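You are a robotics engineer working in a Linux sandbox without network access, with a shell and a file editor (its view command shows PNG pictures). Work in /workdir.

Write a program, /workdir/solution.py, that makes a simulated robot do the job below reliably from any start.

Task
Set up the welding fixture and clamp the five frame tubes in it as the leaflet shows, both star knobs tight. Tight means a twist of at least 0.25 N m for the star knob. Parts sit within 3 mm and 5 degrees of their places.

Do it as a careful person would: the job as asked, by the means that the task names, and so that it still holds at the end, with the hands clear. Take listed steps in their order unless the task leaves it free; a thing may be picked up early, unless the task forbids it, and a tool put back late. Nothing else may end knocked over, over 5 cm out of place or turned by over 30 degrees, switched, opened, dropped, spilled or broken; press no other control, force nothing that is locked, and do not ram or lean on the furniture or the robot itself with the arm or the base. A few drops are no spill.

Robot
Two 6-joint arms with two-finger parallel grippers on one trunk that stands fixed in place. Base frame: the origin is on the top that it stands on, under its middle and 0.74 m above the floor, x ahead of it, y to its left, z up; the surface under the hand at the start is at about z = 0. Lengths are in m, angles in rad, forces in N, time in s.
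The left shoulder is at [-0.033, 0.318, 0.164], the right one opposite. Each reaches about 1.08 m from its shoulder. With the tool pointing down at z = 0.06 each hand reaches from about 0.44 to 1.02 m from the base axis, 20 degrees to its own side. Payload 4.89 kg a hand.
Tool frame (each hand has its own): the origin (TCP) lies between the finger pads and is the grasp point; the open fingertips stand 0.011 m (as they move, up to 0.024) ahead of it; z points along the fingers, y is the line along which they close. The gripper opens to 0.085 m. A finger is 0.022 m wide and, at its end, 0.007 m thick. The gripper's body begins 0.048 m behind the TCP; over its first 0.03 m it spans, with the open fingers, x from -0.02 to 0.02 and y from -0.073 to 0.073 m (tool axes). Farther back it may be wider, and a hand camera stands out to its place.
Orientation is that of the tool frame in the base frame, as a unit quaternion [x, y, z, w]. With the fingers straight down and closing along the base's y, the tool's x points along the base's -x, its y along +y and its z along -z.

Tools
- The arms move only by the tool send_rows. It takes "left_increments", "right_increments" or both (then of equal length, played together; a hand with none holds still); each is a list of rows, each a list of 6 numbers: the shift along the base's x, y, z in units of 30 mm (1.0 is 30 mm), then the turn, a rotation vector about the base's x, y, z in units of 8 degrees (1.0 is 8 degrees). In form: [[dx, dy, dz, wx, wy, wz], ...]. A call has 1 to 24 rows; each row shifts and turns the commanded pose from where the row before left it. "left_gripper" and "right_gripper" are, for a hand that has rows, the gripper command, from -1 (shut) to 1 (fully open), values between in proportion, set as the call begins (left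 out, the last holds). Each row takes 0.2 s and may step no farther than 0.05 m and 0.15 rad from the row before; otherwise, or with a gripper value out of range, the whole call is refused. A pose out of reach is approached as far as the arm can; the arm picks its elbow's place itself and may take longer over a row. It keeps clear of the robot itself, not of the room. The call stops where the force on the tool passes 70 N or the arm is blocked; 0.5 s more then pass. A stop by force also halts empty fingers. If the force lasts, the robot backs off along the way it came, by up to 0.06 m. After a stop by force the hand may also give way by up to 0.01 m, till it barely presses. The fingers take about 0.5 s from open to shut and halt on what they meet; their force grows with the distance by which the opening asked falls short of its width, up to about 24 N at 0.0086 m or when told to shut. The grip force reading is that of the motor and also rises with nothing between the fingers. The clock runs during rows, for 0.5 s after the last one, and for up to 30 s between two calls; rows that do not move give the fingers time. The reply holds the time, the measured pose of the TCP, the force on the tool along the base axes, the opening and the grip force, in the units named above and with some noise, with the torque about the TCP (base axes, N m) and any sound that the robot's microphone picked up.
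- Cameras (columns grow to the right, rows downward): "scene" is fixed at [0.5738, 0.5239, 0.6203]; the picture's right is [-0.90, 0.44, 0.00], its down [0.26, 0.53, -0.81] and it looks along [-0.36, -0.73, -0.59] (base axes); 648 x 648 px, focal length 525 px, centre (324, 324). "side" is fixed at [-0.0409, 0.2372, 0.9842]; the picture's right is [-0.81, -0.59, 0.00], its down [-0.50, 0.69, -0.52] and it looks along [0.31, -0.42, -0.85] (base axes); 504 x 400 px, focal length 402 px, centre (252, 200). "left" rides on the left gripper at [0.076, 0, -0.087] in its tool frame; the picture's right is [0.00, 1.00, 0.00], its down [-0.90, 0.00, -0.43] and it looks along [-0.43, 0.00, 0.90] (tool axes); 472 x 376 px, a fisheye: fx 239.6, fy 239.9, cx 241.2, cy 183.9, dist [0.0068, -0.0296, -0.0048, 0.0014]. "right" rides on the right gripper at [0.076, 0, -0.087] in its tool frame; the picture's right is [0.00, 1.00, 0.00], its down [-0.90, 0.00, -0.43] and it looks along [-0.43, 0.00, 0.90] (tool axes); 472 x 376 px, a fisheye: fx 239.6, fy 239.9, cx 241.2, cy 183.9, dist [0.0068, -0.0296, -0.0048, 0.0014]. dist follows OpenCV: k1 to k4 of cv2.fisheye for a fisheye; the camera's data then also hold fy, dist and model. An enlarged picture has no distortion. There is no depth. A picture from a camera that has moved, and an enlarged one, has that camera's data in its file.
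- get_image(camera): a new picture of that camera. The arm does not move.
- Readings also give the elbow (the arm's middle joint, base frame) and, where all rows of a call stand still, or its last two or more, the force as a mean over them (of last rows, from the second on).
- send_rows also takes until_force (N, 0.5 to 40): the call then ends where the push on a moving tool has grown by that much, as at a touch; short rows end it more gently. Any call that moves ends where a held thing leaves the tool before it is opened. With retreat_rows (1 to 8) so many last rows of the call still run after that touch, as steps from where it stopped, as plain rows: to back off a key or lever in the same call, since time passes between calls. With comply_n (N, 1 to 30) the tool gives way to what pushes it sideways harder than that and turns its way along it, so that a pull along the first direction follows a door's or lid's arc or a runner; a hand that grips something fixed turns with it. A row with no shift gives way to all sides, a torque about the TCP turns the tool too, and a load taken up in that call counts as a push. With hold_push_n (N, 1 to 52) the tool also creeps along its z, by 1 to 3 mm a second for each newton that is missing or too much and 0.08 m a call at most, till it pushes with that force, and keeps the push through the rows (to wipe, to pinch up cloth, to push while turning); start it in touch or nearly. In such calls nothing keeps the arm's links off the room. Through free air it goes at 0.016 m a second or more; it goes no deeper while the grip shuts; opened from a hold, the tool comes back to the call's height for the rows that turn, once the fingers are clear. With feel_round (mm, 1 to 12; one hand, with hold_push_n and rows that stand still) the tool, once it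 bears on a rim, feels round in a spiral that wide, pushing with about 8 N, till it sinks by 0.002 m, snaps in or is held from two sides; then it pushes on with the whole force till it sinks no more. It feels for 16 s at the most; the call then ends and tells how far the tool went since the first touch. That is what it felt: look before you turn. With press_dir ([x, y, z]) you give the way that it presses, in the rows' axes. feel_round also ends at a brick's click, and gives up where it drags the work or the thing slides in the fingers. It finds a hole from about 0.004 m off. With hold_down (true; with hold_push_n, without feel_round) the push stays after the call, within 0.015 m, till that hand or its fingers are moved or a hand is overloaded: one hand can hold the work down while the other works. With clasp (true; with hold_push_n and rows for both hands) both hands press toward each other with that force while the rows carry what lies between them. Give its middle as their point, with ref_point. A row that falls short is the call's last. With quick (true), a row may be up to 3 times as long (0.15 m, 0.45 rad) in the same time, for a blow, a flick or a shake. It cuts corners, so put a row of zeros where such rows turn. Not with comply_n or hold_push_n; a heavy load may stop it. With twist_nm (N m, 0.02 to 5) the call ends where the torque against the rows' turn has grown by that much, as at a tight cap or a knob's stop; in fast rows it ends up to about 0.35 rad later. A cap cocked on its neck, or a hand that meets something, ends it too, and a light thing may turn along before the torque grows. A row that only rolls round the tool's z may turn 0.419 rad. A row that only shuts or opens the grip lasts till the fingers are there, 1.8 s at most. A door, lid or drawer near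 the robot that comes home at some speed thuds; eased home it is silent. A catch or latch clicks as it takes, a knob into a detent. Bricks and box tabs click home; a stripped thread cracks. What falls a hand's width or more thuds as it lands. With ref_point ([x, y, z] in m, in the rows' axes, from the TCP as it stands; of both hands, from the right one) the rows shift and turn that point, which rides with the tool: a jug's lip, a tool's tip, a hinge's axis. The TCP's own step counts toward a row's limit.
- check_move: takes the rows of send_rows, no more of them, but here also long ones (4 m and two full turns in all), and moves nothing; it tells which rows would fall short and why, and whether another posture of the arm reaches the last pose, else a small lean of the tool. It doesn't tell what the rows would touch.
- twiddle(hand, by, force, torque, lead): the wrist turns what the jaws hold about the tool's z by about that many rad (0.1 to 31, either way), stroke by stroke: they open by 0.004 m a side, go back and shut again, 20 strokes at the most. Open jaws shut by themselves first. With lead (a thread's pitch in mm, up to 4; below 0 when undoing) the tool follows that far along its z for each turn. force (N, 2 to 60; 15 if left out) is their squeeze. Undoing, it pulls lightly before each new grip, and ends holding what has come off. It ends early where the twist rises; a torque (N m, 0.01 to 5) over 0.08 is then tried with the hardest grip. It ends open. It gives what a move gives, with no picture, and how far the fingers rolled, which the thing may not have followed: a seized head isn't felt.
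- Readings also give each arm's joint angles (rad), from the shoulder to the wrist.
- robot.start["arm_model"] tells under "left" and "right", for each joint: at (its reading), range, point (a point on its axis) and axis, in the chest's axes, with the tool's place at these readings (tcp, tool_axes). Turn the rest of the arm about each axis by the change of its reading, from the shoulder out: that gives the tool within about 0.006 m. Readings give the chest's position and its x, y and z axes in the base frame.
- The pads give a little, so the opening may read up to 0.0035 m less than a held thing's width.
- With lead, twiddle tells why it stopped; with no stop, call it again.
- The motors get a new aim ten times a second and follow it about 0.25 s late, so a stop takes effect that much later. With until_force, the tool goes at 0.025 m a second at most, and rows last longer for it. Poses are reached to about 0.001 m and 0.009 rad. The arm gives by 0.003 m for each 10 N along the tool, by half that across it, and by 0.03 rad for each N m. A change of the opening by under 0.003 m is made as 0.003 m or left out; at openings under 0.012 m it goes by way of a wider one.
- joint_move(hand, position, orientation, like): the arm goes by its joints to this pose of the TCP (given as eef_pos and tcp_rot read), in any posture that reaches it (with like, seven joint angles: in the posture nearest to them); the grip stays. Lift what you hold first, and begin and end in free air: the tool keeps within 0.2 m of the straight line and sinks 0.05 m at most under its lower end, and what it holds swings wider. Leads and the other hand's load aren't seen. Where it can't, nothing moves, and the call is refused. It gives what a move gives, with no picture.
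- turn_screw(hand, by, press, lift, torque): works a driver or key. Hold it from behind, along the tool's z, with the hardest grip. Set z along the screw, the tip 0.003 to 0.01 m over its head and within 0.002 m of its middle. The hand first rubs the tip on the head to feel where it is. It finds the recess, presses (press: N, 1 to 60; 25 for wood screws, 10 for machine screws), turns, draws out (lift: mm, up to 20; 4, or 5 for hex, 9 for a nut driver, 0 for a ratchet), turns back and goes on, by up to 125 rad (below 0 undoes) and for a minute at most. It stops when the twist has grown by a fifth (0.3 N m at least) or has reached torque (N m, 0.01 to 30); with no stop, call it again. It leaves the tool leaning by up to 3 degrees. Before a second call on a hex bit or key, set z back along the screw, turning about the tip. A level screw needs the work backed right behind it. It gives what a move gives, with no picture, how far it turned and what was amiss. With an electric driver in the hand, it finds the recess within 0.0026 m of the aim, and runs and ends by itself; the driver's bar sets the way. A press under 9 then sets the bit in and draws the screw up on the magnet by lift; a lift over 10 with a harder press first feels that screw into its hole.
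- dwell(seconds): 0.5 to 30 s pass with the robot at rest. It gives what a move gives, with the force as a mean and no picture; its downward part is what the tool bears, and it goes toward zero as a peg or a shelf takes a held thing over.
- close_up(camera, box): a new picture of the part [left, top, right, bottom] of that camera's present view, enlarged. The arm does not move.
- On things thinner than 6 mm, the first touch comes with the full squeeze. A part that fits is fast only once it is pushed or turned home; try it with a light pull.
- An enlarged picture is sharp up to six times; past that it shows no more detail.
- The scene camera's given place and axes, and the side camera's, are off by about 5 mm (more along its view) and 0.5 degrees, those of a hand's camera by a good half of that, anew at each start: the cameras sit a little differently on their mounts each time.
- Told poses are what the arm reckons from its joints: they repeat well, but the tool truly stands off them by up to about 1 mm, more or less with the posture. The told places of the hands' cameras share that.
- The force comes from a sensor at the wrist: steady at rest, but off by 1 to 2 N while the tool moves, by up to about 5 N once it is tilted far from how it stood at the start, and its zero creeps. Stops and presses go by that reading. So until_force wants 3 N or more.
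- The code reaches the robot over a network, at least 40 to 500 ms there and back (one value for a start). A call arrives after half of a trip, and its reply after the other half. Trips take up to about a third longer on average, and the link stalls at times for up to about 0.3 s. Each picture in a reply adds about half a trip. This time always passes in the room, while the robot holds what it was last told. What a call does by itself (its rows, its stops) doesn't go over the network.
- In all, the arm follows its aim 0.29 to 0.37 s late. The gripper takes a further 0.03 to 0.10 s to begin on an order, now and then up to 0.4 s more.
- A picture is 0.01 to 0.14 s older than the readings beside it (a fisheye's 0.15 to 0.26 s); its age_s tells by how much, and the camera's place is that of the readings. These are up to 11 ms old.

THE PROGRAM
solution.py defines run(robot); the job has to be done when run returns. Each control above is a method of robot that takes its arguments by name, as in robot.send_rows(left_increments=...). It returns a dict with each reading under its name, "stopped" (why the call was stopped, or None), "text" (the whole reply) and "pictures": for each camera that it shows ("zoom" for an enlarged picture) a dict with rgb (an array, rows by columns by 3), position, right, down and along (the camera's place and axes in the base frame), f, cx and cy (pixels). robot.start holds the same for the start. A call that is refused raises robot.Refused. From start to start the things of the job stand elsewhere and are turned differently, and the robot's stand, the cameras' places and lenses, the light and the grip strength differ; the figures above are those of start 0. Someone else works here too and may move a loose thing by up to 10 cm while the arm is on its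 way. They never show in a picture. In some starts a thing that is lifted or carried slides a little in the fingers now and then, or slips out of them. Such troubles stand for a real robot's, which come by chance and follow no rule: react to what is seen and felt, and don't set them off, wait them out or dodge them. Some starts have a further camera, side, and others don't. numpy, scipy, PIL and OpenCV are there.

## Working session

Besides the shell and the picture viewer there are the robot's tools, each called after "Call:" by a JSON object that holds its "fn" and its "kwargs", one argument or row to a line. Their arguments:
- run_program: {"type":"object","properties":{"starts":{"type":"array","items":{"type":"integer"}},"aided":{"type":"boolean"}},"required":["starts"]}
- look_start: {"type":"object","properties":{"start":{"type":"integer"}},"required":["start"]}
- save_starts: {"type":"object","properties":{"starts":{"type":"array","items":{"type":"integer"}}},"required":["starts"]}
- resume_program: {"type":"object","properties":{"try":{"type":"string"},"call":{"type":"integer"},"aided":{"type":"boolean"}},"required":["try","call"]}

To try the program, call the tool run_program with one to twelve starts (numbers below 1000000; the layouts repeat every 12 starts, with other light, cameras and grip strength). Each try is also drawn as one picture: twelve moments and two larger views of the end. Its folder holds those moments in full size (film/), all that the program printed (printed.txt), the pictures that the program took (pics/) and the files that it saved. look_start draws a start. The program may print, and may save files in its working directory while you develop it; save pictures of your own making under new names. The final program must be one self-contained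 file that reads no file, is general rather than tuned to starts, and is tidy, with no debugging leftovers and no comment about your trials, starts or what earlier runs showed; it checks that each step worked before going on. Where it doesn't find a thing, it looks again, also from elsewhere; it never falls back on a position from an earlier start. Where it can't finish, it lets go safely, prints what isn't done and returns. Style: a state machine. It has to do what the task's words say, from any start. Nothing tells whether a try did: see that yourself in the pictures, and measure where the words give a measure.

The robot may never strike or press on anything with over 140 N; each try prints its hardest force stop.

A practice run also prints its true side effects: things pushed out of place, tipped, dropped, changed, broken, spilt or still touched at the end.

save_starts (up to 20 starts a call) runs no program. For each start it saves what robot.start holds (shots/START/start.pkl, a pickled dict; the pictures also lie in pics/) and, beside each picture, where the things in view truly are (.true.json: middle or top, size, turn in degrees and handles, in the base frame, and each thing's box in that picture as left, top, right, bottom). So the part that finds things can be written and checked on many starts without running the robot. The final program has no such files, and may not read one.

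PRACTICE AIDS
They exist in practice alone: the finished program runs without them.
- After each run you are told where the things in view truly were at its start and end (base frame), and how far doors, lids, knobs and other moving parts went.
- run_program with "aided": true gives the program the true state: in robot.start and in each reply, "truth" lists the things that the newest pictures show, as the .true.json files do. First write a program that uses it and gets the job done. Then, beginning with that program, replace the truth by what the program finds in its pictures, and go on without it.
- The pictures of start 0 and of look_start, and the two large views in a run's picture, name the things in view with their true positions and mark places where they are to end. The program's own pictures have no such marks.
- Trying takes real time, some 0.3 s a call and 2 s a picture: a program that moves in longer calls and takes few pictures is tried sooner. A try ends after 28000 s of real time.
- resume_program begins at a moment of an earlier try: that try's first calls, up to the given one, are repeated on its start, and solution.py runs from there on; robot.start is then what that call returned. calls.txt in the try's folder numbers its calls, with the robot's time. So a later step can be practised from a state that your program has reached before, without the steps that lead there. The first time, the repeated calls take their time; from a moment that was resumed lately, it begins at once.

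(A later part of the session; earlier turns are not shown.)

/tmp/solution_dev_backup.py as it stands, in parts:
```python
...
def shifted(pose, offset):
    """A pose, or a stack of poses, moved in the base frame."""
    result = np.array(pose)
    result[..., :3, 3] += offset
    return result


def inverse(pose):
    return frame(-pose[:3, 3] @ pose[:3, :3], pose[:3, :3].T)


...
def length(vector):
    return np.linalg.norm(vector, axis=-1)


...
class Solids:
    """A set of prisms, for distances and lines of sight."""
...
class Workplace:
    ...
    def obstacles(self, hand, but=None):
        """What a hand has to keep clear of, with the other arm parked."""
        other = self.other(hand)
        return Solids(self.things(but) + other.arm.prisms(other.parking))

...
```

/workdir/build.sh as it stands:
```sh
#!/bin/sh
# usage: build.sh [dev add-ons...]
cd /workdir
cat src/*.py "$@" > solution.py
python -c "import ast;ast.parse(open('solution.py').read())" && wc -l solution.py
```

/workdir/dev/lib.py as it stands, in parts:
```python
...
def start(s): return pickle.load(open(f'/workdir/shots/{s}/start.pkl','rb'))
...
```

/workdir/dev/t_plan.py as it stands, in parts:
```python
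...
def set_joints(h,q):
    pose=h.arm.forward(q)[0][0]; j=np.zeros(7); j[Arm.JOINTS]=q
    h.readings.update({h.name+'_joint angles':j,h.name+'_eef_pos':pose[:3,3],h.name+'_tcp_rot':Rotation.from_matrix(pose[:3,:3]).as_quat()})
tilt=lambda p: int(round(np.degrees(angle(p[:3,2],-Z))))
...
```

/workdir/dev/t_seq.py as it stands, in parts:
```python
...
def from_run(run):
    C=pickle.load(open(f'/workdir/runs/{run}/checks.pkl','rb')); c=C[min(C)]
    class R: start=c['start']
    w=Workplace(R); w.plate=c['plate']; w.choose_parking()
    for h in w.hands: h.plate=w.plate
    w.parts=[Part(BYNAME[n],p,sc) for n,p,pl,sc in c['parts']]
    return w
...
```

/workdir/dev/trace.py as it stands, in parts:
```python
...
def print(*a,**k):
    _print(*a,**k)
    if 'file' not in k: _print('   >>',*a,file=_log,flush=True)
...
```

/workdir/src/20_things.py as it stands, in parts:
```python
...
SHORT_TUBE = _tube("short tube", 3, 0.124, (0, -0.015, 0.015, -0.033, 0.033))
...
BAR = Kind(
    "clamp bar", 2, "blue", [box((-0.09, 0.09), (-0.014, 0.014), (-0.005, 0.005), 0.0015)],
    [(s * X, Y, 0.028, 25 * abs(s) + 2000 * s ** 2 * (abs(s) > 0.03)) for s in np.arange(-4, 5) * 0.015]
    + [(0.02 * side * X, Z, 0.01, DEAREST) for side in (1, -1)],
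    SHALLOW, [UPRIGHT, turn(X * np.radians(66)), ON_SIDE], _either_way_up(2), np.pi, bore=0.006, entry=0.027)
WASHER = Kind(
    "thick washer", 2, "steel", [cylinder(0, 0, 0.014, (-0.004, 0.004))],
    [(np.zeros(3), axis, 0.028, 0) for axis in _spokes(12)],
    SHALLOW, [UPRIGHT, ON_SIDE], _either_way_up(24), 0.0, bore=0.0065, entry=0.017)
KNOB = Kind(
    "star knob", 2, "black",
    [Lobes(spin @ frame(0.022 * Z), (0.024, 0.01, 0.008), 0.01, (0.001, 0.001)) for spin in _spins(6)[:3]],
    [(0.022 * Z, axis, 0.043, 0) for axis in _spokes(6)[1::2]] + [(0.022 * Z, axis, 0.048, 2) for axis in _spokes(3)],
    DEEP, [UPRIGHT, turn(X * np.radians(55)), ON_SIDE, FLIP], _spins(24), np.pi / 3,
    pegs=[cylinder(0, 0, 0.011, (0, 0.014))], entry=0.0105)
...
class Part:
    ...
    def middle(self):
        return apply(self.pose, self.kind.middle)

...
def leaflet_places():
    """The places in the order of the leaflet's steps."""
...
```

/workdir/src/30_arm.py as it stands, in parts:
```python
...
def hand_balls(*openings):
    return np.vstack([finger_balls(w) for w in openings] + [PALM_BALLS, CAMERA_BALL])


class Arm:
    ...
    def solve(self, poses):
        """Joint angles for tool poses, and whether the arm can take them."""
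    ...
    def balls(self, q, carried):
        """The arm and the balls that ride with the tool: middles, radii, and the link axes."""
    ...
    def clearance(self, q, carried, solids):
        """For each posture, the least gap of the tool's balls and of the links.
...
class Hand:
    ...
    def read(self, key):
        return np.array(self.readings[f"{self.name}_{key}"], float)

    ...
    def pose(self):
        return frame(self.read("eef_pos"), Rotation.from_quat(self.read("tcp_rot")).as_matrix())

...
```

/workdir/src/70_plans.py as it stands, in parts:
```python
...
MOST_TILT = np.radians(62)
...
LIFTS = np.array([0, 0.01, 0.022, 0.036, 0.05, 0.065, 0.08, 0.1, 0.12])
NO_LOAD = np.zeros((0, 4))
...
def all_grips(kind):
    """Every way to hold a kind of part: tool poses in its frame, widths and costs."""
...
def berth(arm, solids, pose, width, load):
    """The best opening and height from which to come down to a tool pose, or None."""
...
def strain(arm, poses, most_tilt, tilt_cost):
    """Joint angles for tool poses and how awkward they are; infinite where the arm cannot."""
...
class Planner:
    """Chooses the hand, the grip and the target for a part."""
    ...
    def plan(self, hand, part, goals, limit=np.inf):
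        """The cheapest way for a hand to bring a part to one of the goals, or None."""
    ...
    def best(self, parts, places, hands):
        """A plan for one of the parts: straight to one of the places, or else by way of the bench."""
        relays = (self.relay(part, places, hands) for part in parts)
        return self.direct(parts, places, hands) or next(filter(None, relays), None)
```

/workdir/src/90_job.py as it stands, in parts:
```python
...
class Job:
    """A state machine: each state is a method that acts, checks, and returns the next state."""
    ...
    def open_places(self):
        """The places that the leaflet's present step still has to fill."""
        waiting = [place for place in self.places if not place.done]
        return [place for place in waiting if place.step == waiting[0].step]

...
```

View /workdir/runs/021_start101/film.png

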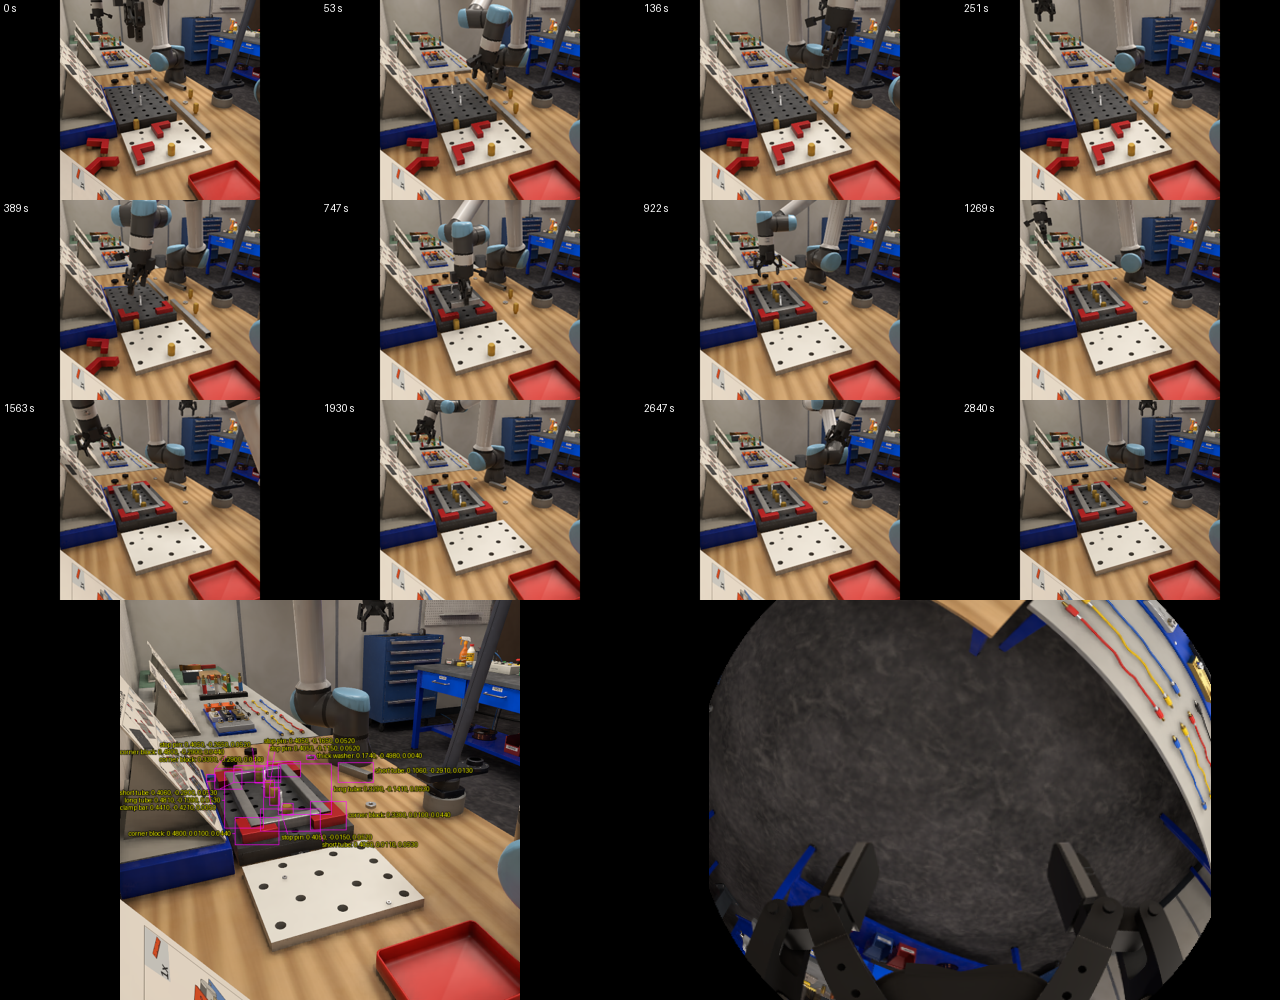

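```bash
cd /workdir; cat dev/t_seq.py; echo ------; cat dev/t_why.py; echo -----; cat dev/lib.py; echo ----; cat dev/trace.py; echo ----; cat dev/opt.py; cat dev/dropper.py; ls dev
```

```text
exec(open('/workdir/dev/t_plan.py').read().split("if __name__")[0])
def from_run(run):
    C=pickle.load(open(f'/workdir/runs/{run}/checks.pkl','rb')); c=C[min(C)]
    class R: start=c['start']
    w=Workplace(R); w.plate=c['plate']; w.choose_parking()
    for h in w.hands: h.plate=w.plate
    w.parts=[Part(BYNAME[n],p,sc) for n,p,pl,sc in c['parts']]
    return w
if __name__=='__main__':
  for run in sys.argv[1:]:
    w=from_run(run)
    for h in w.hands: set_joints(h,h.parking)
    P=Planner(w); places=leaflet_places(); t0=time.time(); out=[]
    for it in range(32):
        todo=[p for p in places if p.part is None]
        if not todo: break
        todo=[p for p in todo if p.step==todo[0].step]
        loose=[p for p in w.parts if p.kind is todo[0].kind and p.place is None]
        if not loose:
            todo[0].part=True; continue
        t=time.time(); plan=P.best(loose,todo,w.hands)
        if plan is None: out.append(f'NOPLAN {todo[0].label} {[p.middle for p in loose]}'); todo[0].part=True; w.parts.remove(loose[0]); continue
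        h=plan.hand; set_joints(w.other(h),w.other(h).parking)
        q0=h.arm.solve(shifted(plan.pick.pose,plan.pick.way_out[-1]))[0][0]; q1=h.arm.solve(plan.drop.hover)[0][0]
        w.parts.remove(plan.part); sp=Space(h.arm,w.obstacles(h),np.vstack([hand_balls(plan.width),plan.part.kind.balls(inverse(plan.grip))]))
        try: n=len(sp.path(q0,q1,w.rng))
        except Trouble: n='NOPATH'
        set_joints(h,q1); w.parts.append(plan.part)
        plan.part.pose=w.plate@plan.target; plan.part.place=plan.place
        if plan.place: plan.place.part=plan.part
        (plan.cost>6 or len(plan.pick.way_out)>1 or not plan.place or n=="NOPATH") and out.append(f"{plan.part.kind.name[:5]}{h.name[0].upper()}{'' if plan.place else '*'} c{plan.cost:.0f} t{tilt(plan.pick.pose)}/{tilt(plan.drop.pose)}"+(f' {n}' if n=='NOPATH' else '')+(f' LOW{np.round(plan.pick.way_out[1][:2],2)}' if len(plan.pick.way_out)>1 else ''))
    print(run[-2:],np.round(w.hands[0].arm.shoulder,2),f'{time.time()-t0:.0f}s',' | '.join(out),flush=True)
------
src=open('/workdir/dev/t_plan.py').read().split("if __name__")[0]; exec(src)
CASES=[(0,LONG_TUBE,.219,-.5445),(1,BLOCK,.66,-.135),(1,PIN,.515,.026),(4,SHORT_TUBE,.106,-.578),(5,LONG_TUBE,.24,-.309),(5,SHORT_TUBE,.107,-.291),(5,WASHER,.173,-.497),(6,LONG_TUBE,.084,-.64),(6,SHORT_TUBE,.215,-.505),(8,LONG_TUBE,.234,-.609),(8,SHORT_TUBE,.141,-.576)]
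def setup(s):
    w=workplace(s); w.choose_parking()
    try: w.parts=[Part(BYNAME[n],p) for n,p in pickle.load(open(f'dev/parts{s}.pkl','rb'))]
    except FileNotFoundError: w.parts=from_truth(s,w)
    for h in w.hands: set_joints(h,h.parking)
    return w
if __name__=='__main__':
  for s,k,x,y in CASES:
    w=setup(s); part=min([p for p in w.parts if p.kind is k],key=lambda p:length(p.middle[:2]-(x,y)))
    print(s,k.name,x,y,'park',[round(h.parking[0],1) for h in w.hands])
    for h in w.hands:
        G,W,C=all_grips(k); poses=part.pose@G; q,c=strain(h.arm,poses,MOST_TILT,2); ok=np.flatnonzero(np.isfinite(c))
        if not len(ok): print('   ',h.name,'no IK'); continue
        S=w.obstacles(h,but=part); res=[]
        for g in ok:
            qq,al=h.arm.solve([shifted(poses[g],Z*l) for l in LIFTS]); 
            tool,link=h.arm.clearance(qq,hand_balls(W[g],W[g]+.008),S); _,own=h.arm.clearance(qq,hand_balls(W[g],W[g]+.008),Solids([]))
            res.append((min(tool[:6].min()-.0008,link[:6].min()-.008)-(not al[:6].all())*.02,tilt(poses[g]),tool[:7].min(1),link[:7],own[:7],al[:7].sum(),berth(h.arm,S,poses[g],W[g],k.balls(inverse(G[g])))is not None))
        r=max(res,key=lambda r:r[0]); print('   ',h.name,len(ok),'berths',sum(r[6] for r in res),'tilt',r[1],'tool',np.int32(r[2][::2]*1000),'link',np.int32(r[3][::2]*1000),'own',np.int32(r[4][::2]*1000),r[5])
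-----
import pickle,glob,json,sys,time
exec(''.join(open(f).read() for f in sorted(glob.glob('/workdir/src/*.py'))))
np.set_printoptions(precision=4,suppress=True,linewidth=200)
YC=[-.34,-.44,-.09,-.04,-.54,-.14,-.44,-.54,-.44,-.54,-.44,-.04]
def start(s): return pickle.load(open(f'/workdir/shots/{s}/start.pkl','rb'))
def workplace(s):
    class R: start=globals()['start'](s%12)
    w=Workplace(R); w.plate=frame((.405,YC[s%12],.04)); return w
class NoCam: error=np.eye(4); name='fixed'
def fixed_view(p): return View(p,NoCam,np.eye(4),np.zeros((1,4)),[])
def draw_prisms(im,view,prisms,col=(0,255,0),sc=1):
    for p in prisms:
        a,b=p.ring(-p.half[2]),p.ring(p.half[2])
        segs=[(a[i-1],a[i]) for i in range(len(a))]+[(b[i-1],b[i]) for i in range(len(a))]+[(a[i],b[i]) for i in range(0,len(a),max(1,len(a)//4))]
        for u,v in segs:
            P=np.linspace(u,v,12); ok=apply(inverse(view.pose),P)[:,2]>0.03
            if ok.sum()>1:
                uv=view.project(P[ok])*sc-0.5
                cv2.polylines(im,[np.int32(np.clip(uv,-1e4,1e4)*16)],False,col,1,cv2.LINE_AA,4)
def save(path,ims,cols):
    h=max(i.shape[0] for i in ims); w=max(i.shape[1] for i in ims)
    M=np.zeros((h*((len(ims)+cols-1)//cols),w*cols,3),np.uint8)
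    for j,i in enumerate(ims):
        if i.ndim==2: i=np.dstack([i]*3)
        M[(j//cols)*h:(j//cols)*h+i.shape[0],(j%cols)*w:(j%cols)*w+i.shape[1]]=np.clip(i,0,255)
    cv2.imwrite(path,M[:,:,::-1])
def undump(d,cams):
    R=d['told']
    p=dict(rgb=d['rgb'],position=R[:3,3],right=R[:3,0],down=R[:3,1],along=R[:3,2],f=d['f'],cx=d['c'][0],cy=d['c'][1])
    v=View(p,cams[d['name']],d['tool'],np.zeros((1,4)),[Prism(*a) for a in d['arms']]); v.balls=d['balls']; return v
def load_survey(path):
    s=int(path.rstrip('/').split('start')[1]); D=pickle.load(open(path+'/survey.pkl','rb')); w=workplace(s)
    cams={h.name:h.camera for h in w.hands}
    for n,c in cams.items(): c.error=D['error'][n]
    w.plate=D['plate']
    return w,{k:[undump(d,cams) for d in v] for k,v in D['cal'].items()},[undump(d,cams) for d in D['survey']],[undump(d,cams) for d in D['search']]
def truth(s):
    out=[]
    for f in sorted(glob.glob(f'/workdir/shots/{s%12}/pics/*.true.json')):
        for t in json.load(open(f))['things']:
            if not any(t['name']==o['name'] and length(np.subtract(t['centre'],o['centre']))<0.005 for o in out): out.append(t)
    return out
def draw_part(im,v,kind,pose,col=(0,255,0),S=Solids([]),sc=1,off=(0,0)):
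    pts,nor=visible_outline(v,kind,pose,S)
    for q in (v.project(apply(pose,pts))-PIXEL_MIDDLE+0.5-off)*sc: cv2.circle(im,(int(q[0]),int(q[1])),1 if sc>1 else 0,col,-1)
def crop(v,kind,pose,size=240,S=Solids([]),layer=None):
    m=apply(pose,kind.middle); c=v.project(m); r=int(min(kind.size,0.08)*1.5*v.scale(m))+4
    o=np.int32(c)-r; src=v.rgb if layer is None else np.uint8(np.dstack([layer*255]*3))
    big=cv2.copyMakeBorder(src,1000,1000,1000,1000,cv2.BORDER_CONSTANT)[o[1]+1000:o[1]+1000+2*r,o[0]+1000:o[0]+1000+2*r]
    if big.shape[0]!=2*r or big.shape[1]!=2*r: return np.zeros((size,size,3),np.uint8)
    im=cv2.resize(big,(size,size),interpolation=cv2.INTER_CUBIC); draw_part(im,v,kind,pose,(0,255,0),S,size/(2*r),o); return im
BYNAME={k.name:k for k in KINDS}
----


# ---- development only: tracing and checkpoints
import pickle,time,os
np.set_printoptions(precision=4,suppress=True,linewidth=200)
_log=open('trace.txt','w'); _J=None; _calls=[0]; _truth=[]; _fits=[]; RESUME=None
def L(*a): print(*a,file=_log,flush=True)
class _Robot:
    def __init__(s,r): s.r=r; s.start=r.start; s.Refused=r.Refused
    def __getattr__(s,n):
        def f(**k):
            rep=getattr(s.r,n)(**k); _calls[0]+=1
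            if 'truth' in rep and rep['truth']: _truth[:]=rep['truth']
            opts={a:(round(float(b),2) if 'gripper' in a else b) for a,b in k.items() if 'increments' not in a and a not in('box',)}
            if 'leant' in rep['text']: _print('LEANT call',_calls[0],_state[0],[l for l in rep['text'].split('\n') if 'leant' in l]); L('   LEANT',rep['left_joint angles'],rep['right_joint angles'])
            if n in('twiddle',) or 'leant' in rep['text'] or 'heard' in rep['text'] or rep.get('stopped') or 'hold_push_n' in k or 'until_force' in k or 'twist_nm' in k or any('gripper' in a for a in k):
                h='left' if any(a.startswith('left') for a in k) or k.get('hand')=='left' else 'right'
                extra=[l for l in rep['text'].split('\n') if not l.startswith(('left_','right_','chest','clock','truth')) and 'joints allow' not in l]
                L('     ',_calls[0],n,opts,np.array(rep[h+'_eef_pos']),'F',np.round(rep[h+'_force'],1),'T',np.round(rep[h+'_torque'],2),'w',rep[h+'_width'],' '.join(extra).replace('the force on the tool changed by as much as was asked; the commanded pose now lies on the row\'s line, as far along as the tool got','TOUCH')[:500])
            return rep
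        return f
def _dump(v): return dict(rgb=v.rgb,told=v.told,f=v.focal,c=v.centre,tool=v.tool,balls=v.balls,arms=[(p.pose,p.half,p.radius) for p in v.arms.prisms],name=v.camera.name,error=v.camera.error,grey=v.camera.grey)
_nv=[0]; _snap=Workplace.snap
def _snap2(s,hand,points):
    v=_snap(s,hand,points); v.n=_nv[0]; _nv[0]+=1; os.makedirs('views',exist_ok=True)
    d=_dump(v); d.update(state=_state[0],truth=list(_truth),down=_J.down,parts=[(p.kind.name,p.pose,p.place is not None) for p in s.parts],plate=s.plate,hplate=hand.plate,held=hand.held and (hand.held.kind.name,hand.held.pose),target=_J.plan and (_J.plan.part.kind.name,_J.plan.target,_J.plan.part.pose),lost=_J.lost and (_J.lost[0].name,_J.lost[1]))
    pickle.dump(d,open(f'views/{v.n}.pkl','wb')); return v
Workplace.snap=_snap2
def _terr(kind,pose):
    c=apply(pose,(kind.corners.min(0)+kind.corners.max(0))/2)
    T=sorted([t for t in _truth if t['name']==kind.name and length(c-t['centre'])<0.04],key=lambda t:length(c-t['centre']))
    return '' if not T else f"truth_err {np.round((c-T[0]['centre'])*1000,1)} tilt {T[0]['tilt']}"
_fh=slide
def slide(kind,pose,view,downs):
    p=_fh(kind,pose,view,downs); q=pose if p is None else p; s,r=difference(pose,q); A=view.tool[:3,:3]
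    s=(apply(q,kind.middle)-apply(pose,kind.middle))@A
    L(f'   held v{view.n}',_terr(kind,pose),*(() if p is None else (f'SLID {np.round(s*1000,1)} turn {np.degrees(r@A)[1]:.0f} ->',_terr(kind,q)))); _fits.append((view.n,kind.name,q)); return p
_ib=imbalance
def imbalance(h,t):
    v=_ib(h,t); L(f'   imbalance {1000*v:.0f}'); return v
_sc=score
def score(kind,pose,views,solids):
    v=_sc(kind,pose,views,solids)
    if _state[0] in('inspect','approach','verify','tighten','audit') and len(views)==1:
        L(f'   {_state[0]} v{views[0].n} {kind.name} score {v:.2f}/{_J.plan.part.score if _J.plan else 0:.2f} at {np.round(apply(pose,kind.middle),3)}',_terr(kind,pose)); _fits.append((views[0].n,kind.name,pose))
    return v
_ts=Job.take_stock
def _ts2(j,views,chart,sure):
    before=list(j.work.parts); t=time.process_time(); r=_ts(j,views,chart,sure)
    L(f'   stock v{views[0].n}-{views[-1].n} {time.process_time()-t:.0f}s gone',[p.kind.name for p in before if p not in j.work.parts])
    for p in j.work.parts:
        if p not in before:
            _fits.extend((v.n,p.kind.name,p.pose) for v in views)
            if len(before): L(f'   found {p.kind.name} {p.score:.2f} {np.round(p.middle,3)} up {np.round(p.pose[2,:3],2)}',_terr(p.kind,p.pose),'ADOPTED' if p.place else '')
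    return r
Job.take_stock=_ts2
_gl=Hand.glide
def _gl2(h,q,target=None):
    q0=h.joints
    try: _gl(h,q,target)
    except Trouble as e:
        L('   glide',h.name,q0,'->',q,'got',h.joints,' '.join(l for l in h.readings['text'].split('\n') if not l.startswith(('left_','right_','chest','clock','truth')))[:600]); raise
Hand.glide=_gl2
_state=['']; _step=Job.step
def _save(j):
    w=j.work
    return dict(calls=_calls[0],plate=w.plate,hands=[(h.aim,h.opening,h.plate,h.camera.error,h.camera.grey,h.camera.mount,h.camera.focal,h.camera.centre,h.camera.size) for h in w.hands],
      parts=[(p.kind.name,p.pose,p.place and j.places.index(p.place),p.score) for p in w.parts],done=[p.done for p in j.places],start={k:v for k,v in j.robot.start.items()})
_checks={}
def _step2(j,state):
    _state[0]=state.__name__; t=time.time()
    if state.__name__=='choose':
        c=_save(j); _checks[_calls[0]]=c
        if len(_checks)>1: c.pop('start')
        pickle.dump(_checks,open('checks.pkl','wb'))
    L(state.__name__,'call',_calls[0],'clock',j.work.readings['clock'])
    nxt=_step(j,state)
    if state.__name__ in('choose','inspect','put_aside') and j.plan:
        p=j.plan; L(f"   plan {p.hand.name} {p.part.kind.name} {np.round(p.part.middle,3)} -> {p.place.label if p.place else np.round(p.target[:3,3],2)} cost {p.cost:.1f} tilt {np.degrees(angle(p.pick.pose[:3,2],-Z)):.0f}/{np.degrees(angle(p.drop.pose[:3,2],-Z)):.0f}")
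    if state.__name__=='survey': L('   known',[(p.kind.name[-4:],round(p.score,2)) for p in j.work.parts if p.place is None])
    if nxt and nxt.__name__=='recover': L('   TROUBLE')
    pickle.dump(_fits,open('fits.pkl','wb'))
    return nxt
Job.step=_step2
_print=print
def print(*a,**k):
    _print(*a,**k)
    if 'file' not in k: _print('   >>',*a,file=_log,flush=True)
def run(robot):
    global _J
    r=_Robot(robot); t0=time.time()
    if RESUME:
        C=pickle.load(open(f'/workdir/runs/{RESUME[0]}/checks.pkl','rb')); c=C[RESUME[1]]; now=robot.start
        r.start={**C[min(C)]['start'],**{k:v for k,v in now.items() if k not in('pictures','arm_model')}}; _calls[0]=RESUME[1]
    j=_J=Job(r); w=j.work
    if not RESUME: j.run()
    else:
        w.plate=c['plate']; w.choose_parking(); j.surveys=1
        for h,d in zip(w.hands,c['hands']): h.aim,h.opening,h.plate,h.camera.error,h.camera.grey,h.camera.mount,h.camera.focal,h.camera.centre,h.camera.size=d
        for n,pose,pl,*sc in c['parts']:
            p=Part({k.name:k for k in KINDS}[n],pose,sc[0] if sc else 0.6); w.parts.append(p)
            if pl is not None: p.place=j.places[pl]; p.place.part=p
        for p,d in zip(j.places,c['done']): p.done=d
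        state=j.choose
        while state: state=j.step(state)
    import resource; print(f'real {time.time()-t0:.0f}s cpu {time.process_time():.0f}s troubles {j.troubles} mem {resource.getrusage(0).ru_maxrss//1024}')
----
cv2.setNumThreads(1)

# ---- development only: drop parts on purpose
_rng=[None]; _drops=[0]; _gl3=Hand.glide
_P={'corner block':0.12,'long tube':0.2,'short tube':0.25,'stop pin':0.2,'clamp bar':0.35,'thick washer':0.4,'star knob':0.45}
def _glide3(h,q,target=None):
    if _rng[0] is None: _rng[0]=np.random.default_rng(int(h.robot.start['pictures']['scene']['rgb'].sum()))
    r=_rng[0]
    if h.held and target is not None and _state[0]=='carry' and not _J.gauged and _J.attempts==0 and _drops[0]<7 and r.random()<_P[h.held.kind.name]:
        f=r.uniform(0.25,1.0); _gl3(h,h.joints+f*(q-h.joints)); _drops[0]+=1
        _print(f'DROP {h.held.kind.name} at',np.round(apply(h.load,h.held.kind.middle)-_J.work.plate[:3,3],2),'call',_calls[0]); L('   >> DROP',h.held.kind.name,apply(h.load,h.held.kind.middle))
        h.grip(h.width+0.012); h.grip(0)
        raise Trouble('dropped')
    _gl3(h,q,target)
Hand.glide=_glide3
base0.py
base1.py
brief.py
cal1.py
cal3r.npy
cam.py
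dropper.py
edit.py
exp1.py
knobshape.py
lib.py
lint.py
meas.py
mont.py
opt.py
parts0.pkl
parts11.pkl
parts2.pkl
parts3.pkl
parts5.pkl
plain_v1.py
probe_run.py
showfits.py
showlog.py
survey_run.py
sv.py
t_drop.py
t_find.py
t_held.py
t_plan.py
t_seq.py
t_why.py
test_kin.py
trace.py
```

```bash
cd /workdir; cat dev/t_plan.py; cat dev/t_drop.py; cat dev/sv.py dev/brief.py dev/edit.py; ls runs; cat runs/021_start102/printed.txt; awk '{print $1,$2,$4}' runs/021_start102/calls.txt | sed -n 1,3p; ls runs/021_start102/film
```

```text
exec(open('/workdir/dev/lib.py').read())
def from_truth(s,w):
    parts=[]
    for t in truth(s):
        k=BYNAME[t['name']]; yaw=np.radians(t['yaw']); c=np.array(t['centre'])
        if k is BLOCK: R=turn(Z*yaw)@(k.rests[0] if t['tilt']>10 else np.eye(4))
        elif k is PIN: R=turn(Z*yaw)@(turn(Y*np.pi/2) if t['tilt']>10 else np.eye(4))
        elif k in TUBES: R=turn(Z*yaw)@turn(Y*np.pi/2)
        else: R=turn(Z*yaw)
        R[:3,3]=0; m=(k.corners.min(0)+k.corners.max(0))/2
        c[2]={0.013:0.0125}.get(c[2],c[2])
        parts.append(Part(k,shifted(R,c-apply(R,m))))
    return parts
def set_joints(h,q):
    pose=h.arm.forward(q)[0][0]; j=np.zeros(7); j[Arm.JOINTS]=q
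    h.readings.update({h.name+'_joint angles':j,h.name+'_eef_pos':pose[:3,3],h.name+'_tcp_rot':Rotation.from_matrix(pose[:3,:3]).as_quat()})
tilt=lambda p: int(round(np.degrees(angle(p[:3,2],-Z))))
if __name__=='__main__':
  for s in map(int,sys.argv[1:]):
    w=workplace(s); w.choose_parking()
    try: w.parts=[Part(BYNAME[n],p) for n,p in pickle.load(open(f'dev/parts{s}.pkl','rb'))]
    except FileNotFoundError: w.parts=from_truth(s,w)
    for h in w.hands: set_joints(h,h.parking)
    P=Planner(w); places=leaflet_places(); t0=time.time(); out=[]
    for it in range(30):
        todo=[p for p in places if p.part is None]
        if not todo: break
        todo=[p for p in todo if p.step==todo[0].step]
        loose=[p for p in w.parts if p.kind is todo[0].kind and p.place is None]
        if not loose:
            todo[0].part=True; continue
        t=time.time(); plan=P.best(loose,todo,w.hands)
        if plan is None: out.append(f'NOPLAN {todo[0].label} {[p.middle for p in loose]}'); todo[0].part=True; w.parts.remove(loose[0]); continue
        h=plan.hand; set_joints(w.other(h),w.other(h).parking)
        q0=h.arm.solve(plan.pick.hover)[0][0]; q1=h.arm.solve(plan.drop.hover)[0][0]
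        w.parts.remove(plan.part); sp=Space(h.arm,w.obstacles(h),np.vstack([hand_balls(plan.width),plan.part.kind.balls(inverse(plan.grip))]))
        try: n=len(sp.path(q0,q1,w.rng))
        except Trouble: n='NOPATH'
        set_joints(h,q1); w.parts.append(plan.part)
        plan.part.pose=w.plate@plan.target; plan.part.place=plan.place
        if plan.place: plan.place.part=plan.part
        (plan.cost>3 or not plan.place or n=="NOPATH") and out.append(f"{plan.part.kind.name.split()[-1][:4]}{h.name[0].upper()}{'' if plan.place else '*ASIDE'} c{plan.cost:.1f} t{tilt(plan.pick.pose)}/{tilt(plan.drop.pose)} o{(plan.pick.opening-plan.width)*1000:.0f}/{(plan.drop.opening-plan.width)*1000:.0f}"+(f' n{n}' if n!=1 else ''))
    print(s,f'{time.time()-t0:.0f}s',' | '.join(out),flush=True)
exec(open('/workdir/dev/lib.py').read())
# t_drop.py RUN kind v0 v1 [x y]
def load(run,ns):
    s=int(run.split('start')[1]); w=workplace(s); cams={h.name:h.camera for h in w.hands}; V=[]
    for n in ns:
        d=pickle.load(open(f'/workdir/runs/{run}/views/{n}.pkl','rb')); v=undump(d,cams); v.camera.error=d['error']; v.camera.grey=d['grey']; v.n=n; V.append(v)
    w.plate=d['plate']; w.parts=[Part(BYNAME[n],p,0.6,place=True if pl else None) for n,p,pl in d['parts']]
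    return w,V,d
if __name__=='__main__':
    w,V,d=load(sys.argv[1],range(int(sys.argv[3]),int(sys.argv[4])+1)); kind=[k for k in KINDS if sys.argv[2] in k.name][0]
    spot=np.array([float(a) for a in sys.argv[5:7]]) if len(sys.argv)>5 else d['lost'][1][:2]; reach=0.2+kind.size
    chart=Chart(spot-reach,spot+reach,w.plate); F=[]
    for f in (lying,tumbled):
        t=time.time(); found=sorted(f(kind,1,V,chart,w.plate,w.things()),key=lambda p:-p.score); F+=found
        print(f.__name__,len(found),f'{time.time()-t:.1f}s')
        for p in found[:3]: print(f'   {p.score:.2f}',np.round(p.middle,4),np.round(p.pose[2,:3],2),'overlap',overlaps(p,Solids(w.things())))
    print([(t['centre'],t['tilt']) for t in d.get('truth',[]) if t['name']==kind.name])
    p=max(F,key=lambda p:p.score)
    save('/workdir/v/fits.png',[crop(v,kind,p.pose,300,Solids(w.things())) for v in V],min(4,len(V)))
exec(open('/workdir/dev/t_drop.py').read().split("if __name__")[0])
# sv.py RUN size cols view...
run=sys.argv[1]; size=int(sys.argv[2]); ims=[]
F=pickle.load(open(f'/workdir/runs/{run}/fits.pkl','rb'))
for n in map(int,sys.argv[4:]):
    w,(v,),d=load(run,[n]); im=v.rgb.copy()
    if d['held']: draw_part(im,v,BYNAME[d['held'][0]],v.tool@d['held'][1],(255,0,0))
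    for m,k,p in F:
        if m==n: draw_part(im,v,BYNAME[k],p,(0,255,0))
    im=cv2.resize(im,(size,size),interpolation=cv2.INTER_AREA); cv2.putText(im,f"{n} {d['state']}",(4,14),0,0.5,(255,255,0),1); ims.append(im)
save('/workdir/v/fits.png',ims,int(sys.argv[3]))
import sys,re
# brief.py RUN [from_call to_call] : compact trace
t=open(f'/workdir/runs/{sys.argv[1]}/trace.txt').read().split('\n')
a,b=(int(sys.argv[2]),int(sys.argv[3])) if len(sys.argv)>3 else (0,10**9); call=0
for l in t:
    m=re.match(r'\w+ call (\d+)',l) or re.match(r'\s+(\d+) \w+ \{',l)
    if m: call=int(m.group(1))
    if not a<=call<=b or 'TROUBLE' in l: continue
    if re.match(r'\w+ call',l):
        if l.split()[0] in('choose','seat','search','survey','tighten','recover','put_aside'): print(' '.join(l.split()[:3:2]))
        continue
    l=re.sub(r'\s+',' ',l).replace('send_rows ','').replace("'until_force': ",'uf').replace("_gripper': ",'').replace('stopped in row ','row').replace(' (right hand)','').replace(' (left hand)','').replace('truth_err','te').replace('0.0','.0').replace('[ ','[').replace(' ]',']').replace("'",'')
    l=re.sub(r' T \[[^\]]*\]','',l) if 'twi' not in l and '-T' not in sys.argv else l
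    print(l[:int(sys.argv[4]) if len(sys.argv)>4 and sys.argv[4].isdigit() else 150])
def sub(path,*pairs):
    path='/workdir/src/'+path; s=open(path).read()
    for a,b in zip(pairs[::2],pairs[1::2]):
        assert s.count(a)==1,(s.count(a),a[:70]); s=s.replace(a,b)
    open(path,'w').write(s)
def between(path,a,b,new):
    path='/workdir/src/'+path; s=open(path).read(); assert s.count(a)==1,(s.count(a),a)
    i=s.index(a); j=s.index(b,i+1) if b else len(s); open(path,'w').write(s[:i]+new+s[j:])
002_start6
003_start6
004_start6
005_start2
006_start6
007_start3
008_start3
009_start3
010_start3
010_start4
011_start0
011_start1
011_start10
011_start11
011_start2
011_start3
011_start4
011_start5
011_start6
011_start7
011_start8
011_start9
012_start0
013_start3
014_start13
014_start15
014_start17
015_start15
016_start15
017_start24
017_start25
017_start26
017_start27
017_start28
017_start29
017_start30
017_start31
017_start32
017_start33
017_start34
017_start35
018_start25
019_start36
019_start37
019_start38
019_start39
019_start40
019_start41
019_start42
019_start43
019_start44
019_start45
019_start46
019_start47
020_start48
020_start49
020_start50
020_start51
020_start52
020_start53
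020_start54
020_start55
020_start56
020_start57
020_start58
020_start59
021_start100
021_start101
021_start102
021_start103
021_start104
021_start105
021_start106
021_start107
021_start108
021_start109
021_start110
021_start111
approach: the corner block does not show where it should be
grasp: the fingers met something 19 mm above the long tube
inspect: the stop pin does not show as it did
The fixture is set up and both knobs are tight.
1 4.7 send_rows
2 9.0 send_rows
3 10.0 send_rows
00_0s.png
01_51s.png
02_86s.png
03_143s.png
04_261s.png
05_408s.png
06_566s.png
07_781s.png
08_972s.png
09_1200s.png
10_1415s.png
11_1665s.png
```

```bash
cd /workdir; cat > dev/t_101.py <<'E'
exec(open('/workdir/dev/t_seq.py').read().split("if __name__=='__main__':\n  for run")[0])
w=from_run('019_start41')
for h in w.hands: set_joints(h,h.parking); print(h.name,h.arm.shoulder,h.parking)
part=min([p for p in w.parts if p.kind is SHORT_TUBE],key=lambda p:length(p.middle[:2]-(.106,-.291)))
print(part.middle,part.pose[:3,2],[ (p.kind.name,np.round(p.middle,3)) for p in w.parts if length(p.middle-part.middle)<.25])
w.parts=[p for p in w.parts if p is part or p.kind in(WASHER,KNOB,BAR)]
P=Planner(w); places=[p for p in leaflet_places() if p.step==6]
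p0=part.pose.copy(); k=part.kind
for dx,dy in [(0,0),(.002,0),(-.002,0),(0,.002),(0,-.002),(-.002,-.002),(-.004,-.004)]:
    part.pose=shifted(p0,(dx,dy,0)); plan=P.best([part],places,w.hands)
    print(dx,dy,plan and (plan.hand.name,round(plan.cost,1),tilt(plan.pick.pose),len(plan.pick.way_out),plan.place is not None))
part.pose=p0
for h in w.hands:
        G,W,C=all_grips(k); poses=part.pose@G; q,c=strain(h.arm,poses,MOST_TILT,2); ok=np.flatnonzero(np.isfinite(c))
        if not len(ok): print('   ',h.name,'no IK'); continue
        S=w.obstacles(h,but=part); res=[]
        for g in ok:
            qq,al=h.arm.solve([shifted(poses[g],Z*l) for l in LIFTS]); 
            tool,link=h.arm.clearance(qq,hand_balls(W[g],W[g]+.008),S); _,own=h.arm.clearance(qq,hand_balls(W[g],W[g]+.008),Solids([]))
            res.append((min(tool[:6].min()-.0008,link[:6].min()-.008)-(not al[:6].all())*.02,tilt(poses[g]),tool[:9].min(1),link[:9],own[:9],al[:9].sum(),berth(h.arm,S,poses[g],W[g],k.balls(inverse(G[g])))is not None,berth(h.arm,S,poses[g],W[g],NO_LOAD)is not None))
        for r in sorted(res,key=lambda r:-r[0])[:4]: print('   ',h.name,len(ok),'berths',sum(r[6] for r in res),sum(r[7] for r in res),'tilt',r[1],'tool',np.int32(r[2][::2]*1000),'link',np.int32(r[3][::2]*1000),'own',np.int32(r[4][::2]*1000),r[5])
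E
python dev/t_101.py; grep -h "plan.*short tube \[ *0.10" runs/0{19_start41,20_start53,17_start29}/trace.txt
```

```text
right [ 0.0601 -0.42    0.164 ] [-2.5    -0.1     1.55    1.45    1.5708  0.    ]
left [0.0601 0.42   0.164 ] [-1.9    -0.1     1.55    1.45    1.5708  0.    ]
[ 0.1053 -0.2907  0.0125] [ 0.3391 -0.9407  0.    ] [('long tube', array([ 0.24 , -0.309,  0.013])), ('short tube', array([ 0.105, -0.291,  0.013])), ('stop pin', array([ 0.112, -0.119,  0.026])), ('thick washer', array([ 0.173, -0.499,  0.004])), ('thick washer', array([ 0.163, -0.079,  0.004]))]
0 0 None
0.002 0 None
-0.002 0 None
0 0.002 None
0 -0.002 None
-0.002 -0.002 None
-0.004 -0.004 None
    right 80 berths 0 22 tilt 30 tool [ 6 28 56 60 60] link [18 27 20 19 22] own [18 27 20 19 22] 9
    right 80 berths 0 22 tilt 30 tool [ 6 28 56 60 60] link [18 20 20 19 22] own [18 20 20 19 22] 9
    right 80 berths 0 22 tilt 30 tool [ 6 28 56 60 60] link [38 38 38 38 38] own [38 38 38 38 38] 9
    right 80 berths 0 22 tilt 30 tool [ 6 28 56 60 60] link [38 38 38 38 38] own [38 38 38 38 38] 9
    left 111 berths 0 0 tilt 15 tool [4 2 4 2 0] link [11 13 21 26 31] own [38 38 38 38 38] 9
    left 111 berths 0 0 tilt 15 tool [4 2 3 2 0] link [10 12 19 26 32] own [38 38 38 38 38] 9
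    left 111 berths 0 0 tilt 15 tool [ 2  2  2  2 -1] link [ 9 11 17 27 32] own [38 38 38 38 38] 9
    left 111 berths 0 0 tilt 0 tool [ 4  2  4 12 19] link [ 3  7 17 32 37] own [38 38 38 38 38] 9
   plan right short tube [ 0.105 -0.291  0.013] -> step 6, short tube 1 of 1 cost 7.9 tilt 30/30
   plan right short tube [ 0.106 -0.292  0.013] -> step 6, short tube 1 of 1 cost 8.0 tilt 30/30
   plan right short tube [ 0.106 -0.291  0.013] -> step 6, short tube 1 of 1 cost 8.2 tilt 30/30
   plan right short tube [ 0.105 -0.29   0.013] -> step 6, short tube 1 of 1 cost 7.9 tilt 30/30
```

```bash
cd /workdir; cat dev/mont.py; ls runs/021_start102/pics/*zoom.png | xargs -n1 basename | cut -c1-3 | tr '\n' ' '; cat runs/021_start102/pics/005_zoom.json; sed -n 225,300p runs/021_start102/calls.txt | awk '{printf "%s:%s%s ",$1,$2,($4=="close_up"?"C":"")}'
```

```text
import sys
from PIL import Image
out=sys.argv[1]; cols=int(sys.argv[2]); fs=sys.argv[3:]
sc=1.0
if fs[0].startswith('x'): sc=float(fs[0][1:]); fs=fs[1:]
ims=[Image.open(f).convert('RGB') for f in fs]
if sc!=1: ims=[i.resize((int(i.width*sc),int(i.height*sc)),Image.LANCZOS) for i in ims]
w=max(i.width for i in ims); h=max(i.height for i in ims)
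M=Image.new('RGB',(w*cols,h*((len(ims)+cols-1)//cols)))
for j,i in enumerate(ims): M.paste(i,((j%cols)*w,(j//cols)*h))
M.save(out)
005 010 014 018 022 026 036 040 044 048 051 055 058 062 066 070 073 077 080 084 091 095 098 101 105 109 112 116 119 128 132 142 153 163 167 177 187 193 197 204 208 211 214 224 233 243 250 254 264 273 278 282 292 296 299 302 306 316 330 333 337 348 361 365 369 377 391 394 398 408 421 424 429 439 448 452 456 465 474 478 483 486 489 492 496 505 514 517 521 532 541 544 548 559 568 572 581 594 597 601 610 620 623 627 637 646 650 654 662 671 674 678 687 696 700 704 713 747 751 759 {"position": [0.3032, -0.4495, 0.5061], "right": [0.0003, 1.0, -0.0005], "down": [0.9023, -0.0001, 0.4309], "along": [0.4309, -0.0006, -0.9023], "f": 272.3, "cx": 237.7, "cy": 340.9, "age_s": 0.188}225:458.5 226:459.6 227:463.7 228:465.2 229:467.4 230:469.7 231:473.7 232:474.6 233:474.7C 234:481.6 235:483.1 236:484.1 237:484.2C 238:486.4 239:488.7 240:489.7 241:489.9C 242:490.9 243:493.1 244:494.8 245:496.0 246:499.7 247:500.9 248:502.6 249:504.9 250:505.8 251:506.0C 252:508.9 253:509.9 254:510.0C 255:515.6 256:516.5 257:516.7C 258:521.1 259:522.0 260:522.1C 261:526.0 262:529.9 263:530.9 264:531.0C 265:532.1 266:534.3 267:537.1 268:538.6 269:541.9 270:545.3 271:546.9 272:547.8 273:547.9C 274:549.5 275:550.9 276:554.0 277:555.9 278:557.8 279:560.0 280:562.2 281:563.7 282:565.9 283:568.2 284:570.6 285:571.5 286:571.7C 287:576.5 288:577.5 289:577.6C 290:579.7 291:582.3 292:583.2 293:583.3C 294:584.4 295:586.6 296:589.4 297:590.9 298:593.4 299:596.7 300:599.0 
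```

```bash
cd /workdir/runs/021_start102/pics; python /workdir/dev/mont.py /workdir/v/m.png 5 x0.55 250_zoom.png 254_zoom.png 264_zoom.png 273_zoom.png 278_zoom.png 282_zoom.png 292_zoom.png 296_zoom.png 299_zoom.png 302_zoom.png; grep -n close_up ../calls.txt | awk -F: '{printf "%s ",$1}' | cut -c1-420
```

```text
4 8 11 14 17 20 27 30 33 36 39 42 45 48 51 54 57 60 63 66 71 74 77 80 83 86 89 92 95 102 106 114 124 132 136 145 154 159 163 170 173 176 179 188 196 205 211 215 224 233 237 241 251 254 257 260 264 273 286 289 293 303 316 319 323 331 344 347 351 360 373 376 380 390 399 402 406 415 424 427 432 435 438 441 445 453 462 465 469 479 488 491 495 505 514 518 527 539 542 546 555 564 567 571 581 590 593 597 605 614 617 621 629
```

View /workdir/v/m.png

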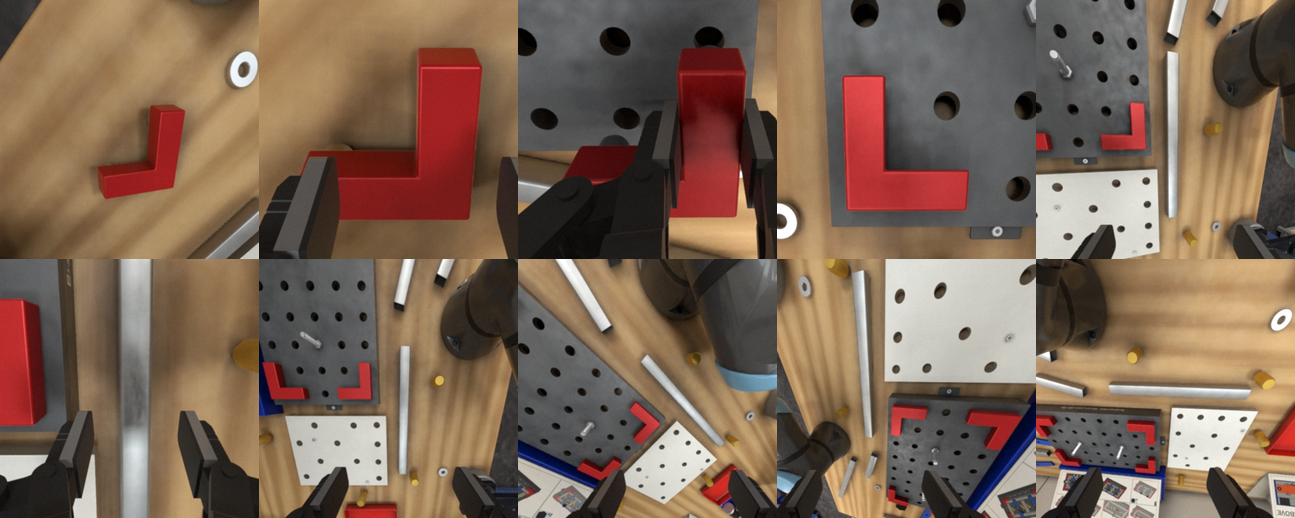

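```bash
cd /workdir; cat > dev/stop_early.py <<'E'

_ch=Job.choose
def choose(j):
    if j.open_places() and j.open_places()[0].step>STOP_AFTER: return None
    return _ch(j)
Job.choose=choose
E
(cat dev/opt.py; echo "STOP_AFTER=3") > dev/opt2.py; ./build.sh dev/trace.py dev/stop_early.py dev/opt2.py
```

```text
2449 solution.py
```

Call:
{"fn": "run_program", "kwargs": {
  "starts": [102],
  "aided": true
}}

```text
start 102: the program ran to its end; ended at 543 s after 270 calls; force stops 0; side effects: none; picture: runs/022_start102/film.png
truly, at the start (base frame, m): corner block middle [0.377, -0.055, 0.022], turned -90.0 degrees; corner block middle [0.068, -0.159, 0.019], turned -46.0 degrees; corner block middle [0.56, -0.014, 0.019], turned 118.0 degrees; corner block middle [0.482, -0.16, 0.022], turned -90.0 degrees; stop pin middle [0.342, 0.039, 0.026], turned -118.0 degrees; stop pin middle [0.186, -0.031, 0.026], turned 106.0 degrees; stop pin middle [0.6, -0.149, 0.026], turned 3.0 degrees; stop pin middle [0.141, -0.293, 0.026], turned 169.0 degrees; long tube middle [0.231, -0.258, 0.013], turned -90.0 degrees; long tube middle [0.084, -0.64, 0.013], turned -112.0 degrees; short tube middle [0.215, -0.505, 0.013], turned 74.0 degrees; short tube middle [0.328, -0.854, 0.013], turned 10.0 degrees; short tube middle [0.511, -0.783, 0.013], turned 88.0 degrees; clamp bar middle [0.452, -0.734, 0.005], turned -97.0 degrees; thick washer middle [0.235, -0.641, 0.004], turned 7.0 degrees; clamp bar middle [0.622, -0.849, 0.005], turned 101.0 degrees
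truly, at the end (base frame, m): corner block middle [0.48, -0.59, 0.044], turned -90.0 degrees; corner block middle [0.33, -0.59, 0.044], turned -180.0 degrees; corner block middle [0.33, -0.29, 0.044], turned 90.0 degrees; corner block middle [0.48, -0.29, 0.044], turned 0.0 degrees; stop pin middle [0.342, 0.039, 0.026], turned -118.0 degrees; stop pin middle [0.186, -0.031, 0.026], turned 106.0 degrees; stop pin middle [0.6, -0.149, 0.026], turned 3.0 degrees; stop pin middle [0.141, -0.293, 0.026], turned 169.0 degrees; long tube middle [0.481, -0.44, 0.053], turned -90.0 degrees; long tube middle [0.33, -0.439, 0.053], turned -90.0 degrees; short tube middle [0.215, -0.505, 0.013], turned 74.0 degrees; short tube middle [0.328, -0.854, 0.013], turned 10.0 degrees; short tube middle [0.511, -0.783, 0.013], turned 88.0 degrees; clamp bar middle [0.452, -0.734, 0.005], turned -97.0 degrees; thick washer middle [0.235, -0.641, 0.004], turned 7.0 degrees; clamp bar middle [0.622, -0.849, 0.005], turned 101.0 degrees
real 463s cpu 38s troubles 0 mem 255
```

```bash
cd /workdir; cat > solution.py <<'E'
import missing_on_purpose_placeholder if False else None
E
cat > solution.py <<'E'
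def run(robot):
    open("/workdir/dev/opt.py").close()
    print(robot.start["text"][:1500])
    print([(t["name"], t["centre"], t["yaw"]) for t in robot.start.get("truth", []) if t["name"] == "long tube"])
E
sed -n 240,250p runs/021_start102/calls.txt
```

```text
240 489.7 s send_rows
241 489.9 s close_up
242 490.9 s send_rows
243 493.1 s send_rows
244 494.8 s send_rows
245 496.0 s send_rows
246 499.7 s send_rows
247 500.9 s send_rows
248 502.6 s send_rows
249 504.9 s send_rows
250 505.8 s send_rows
```

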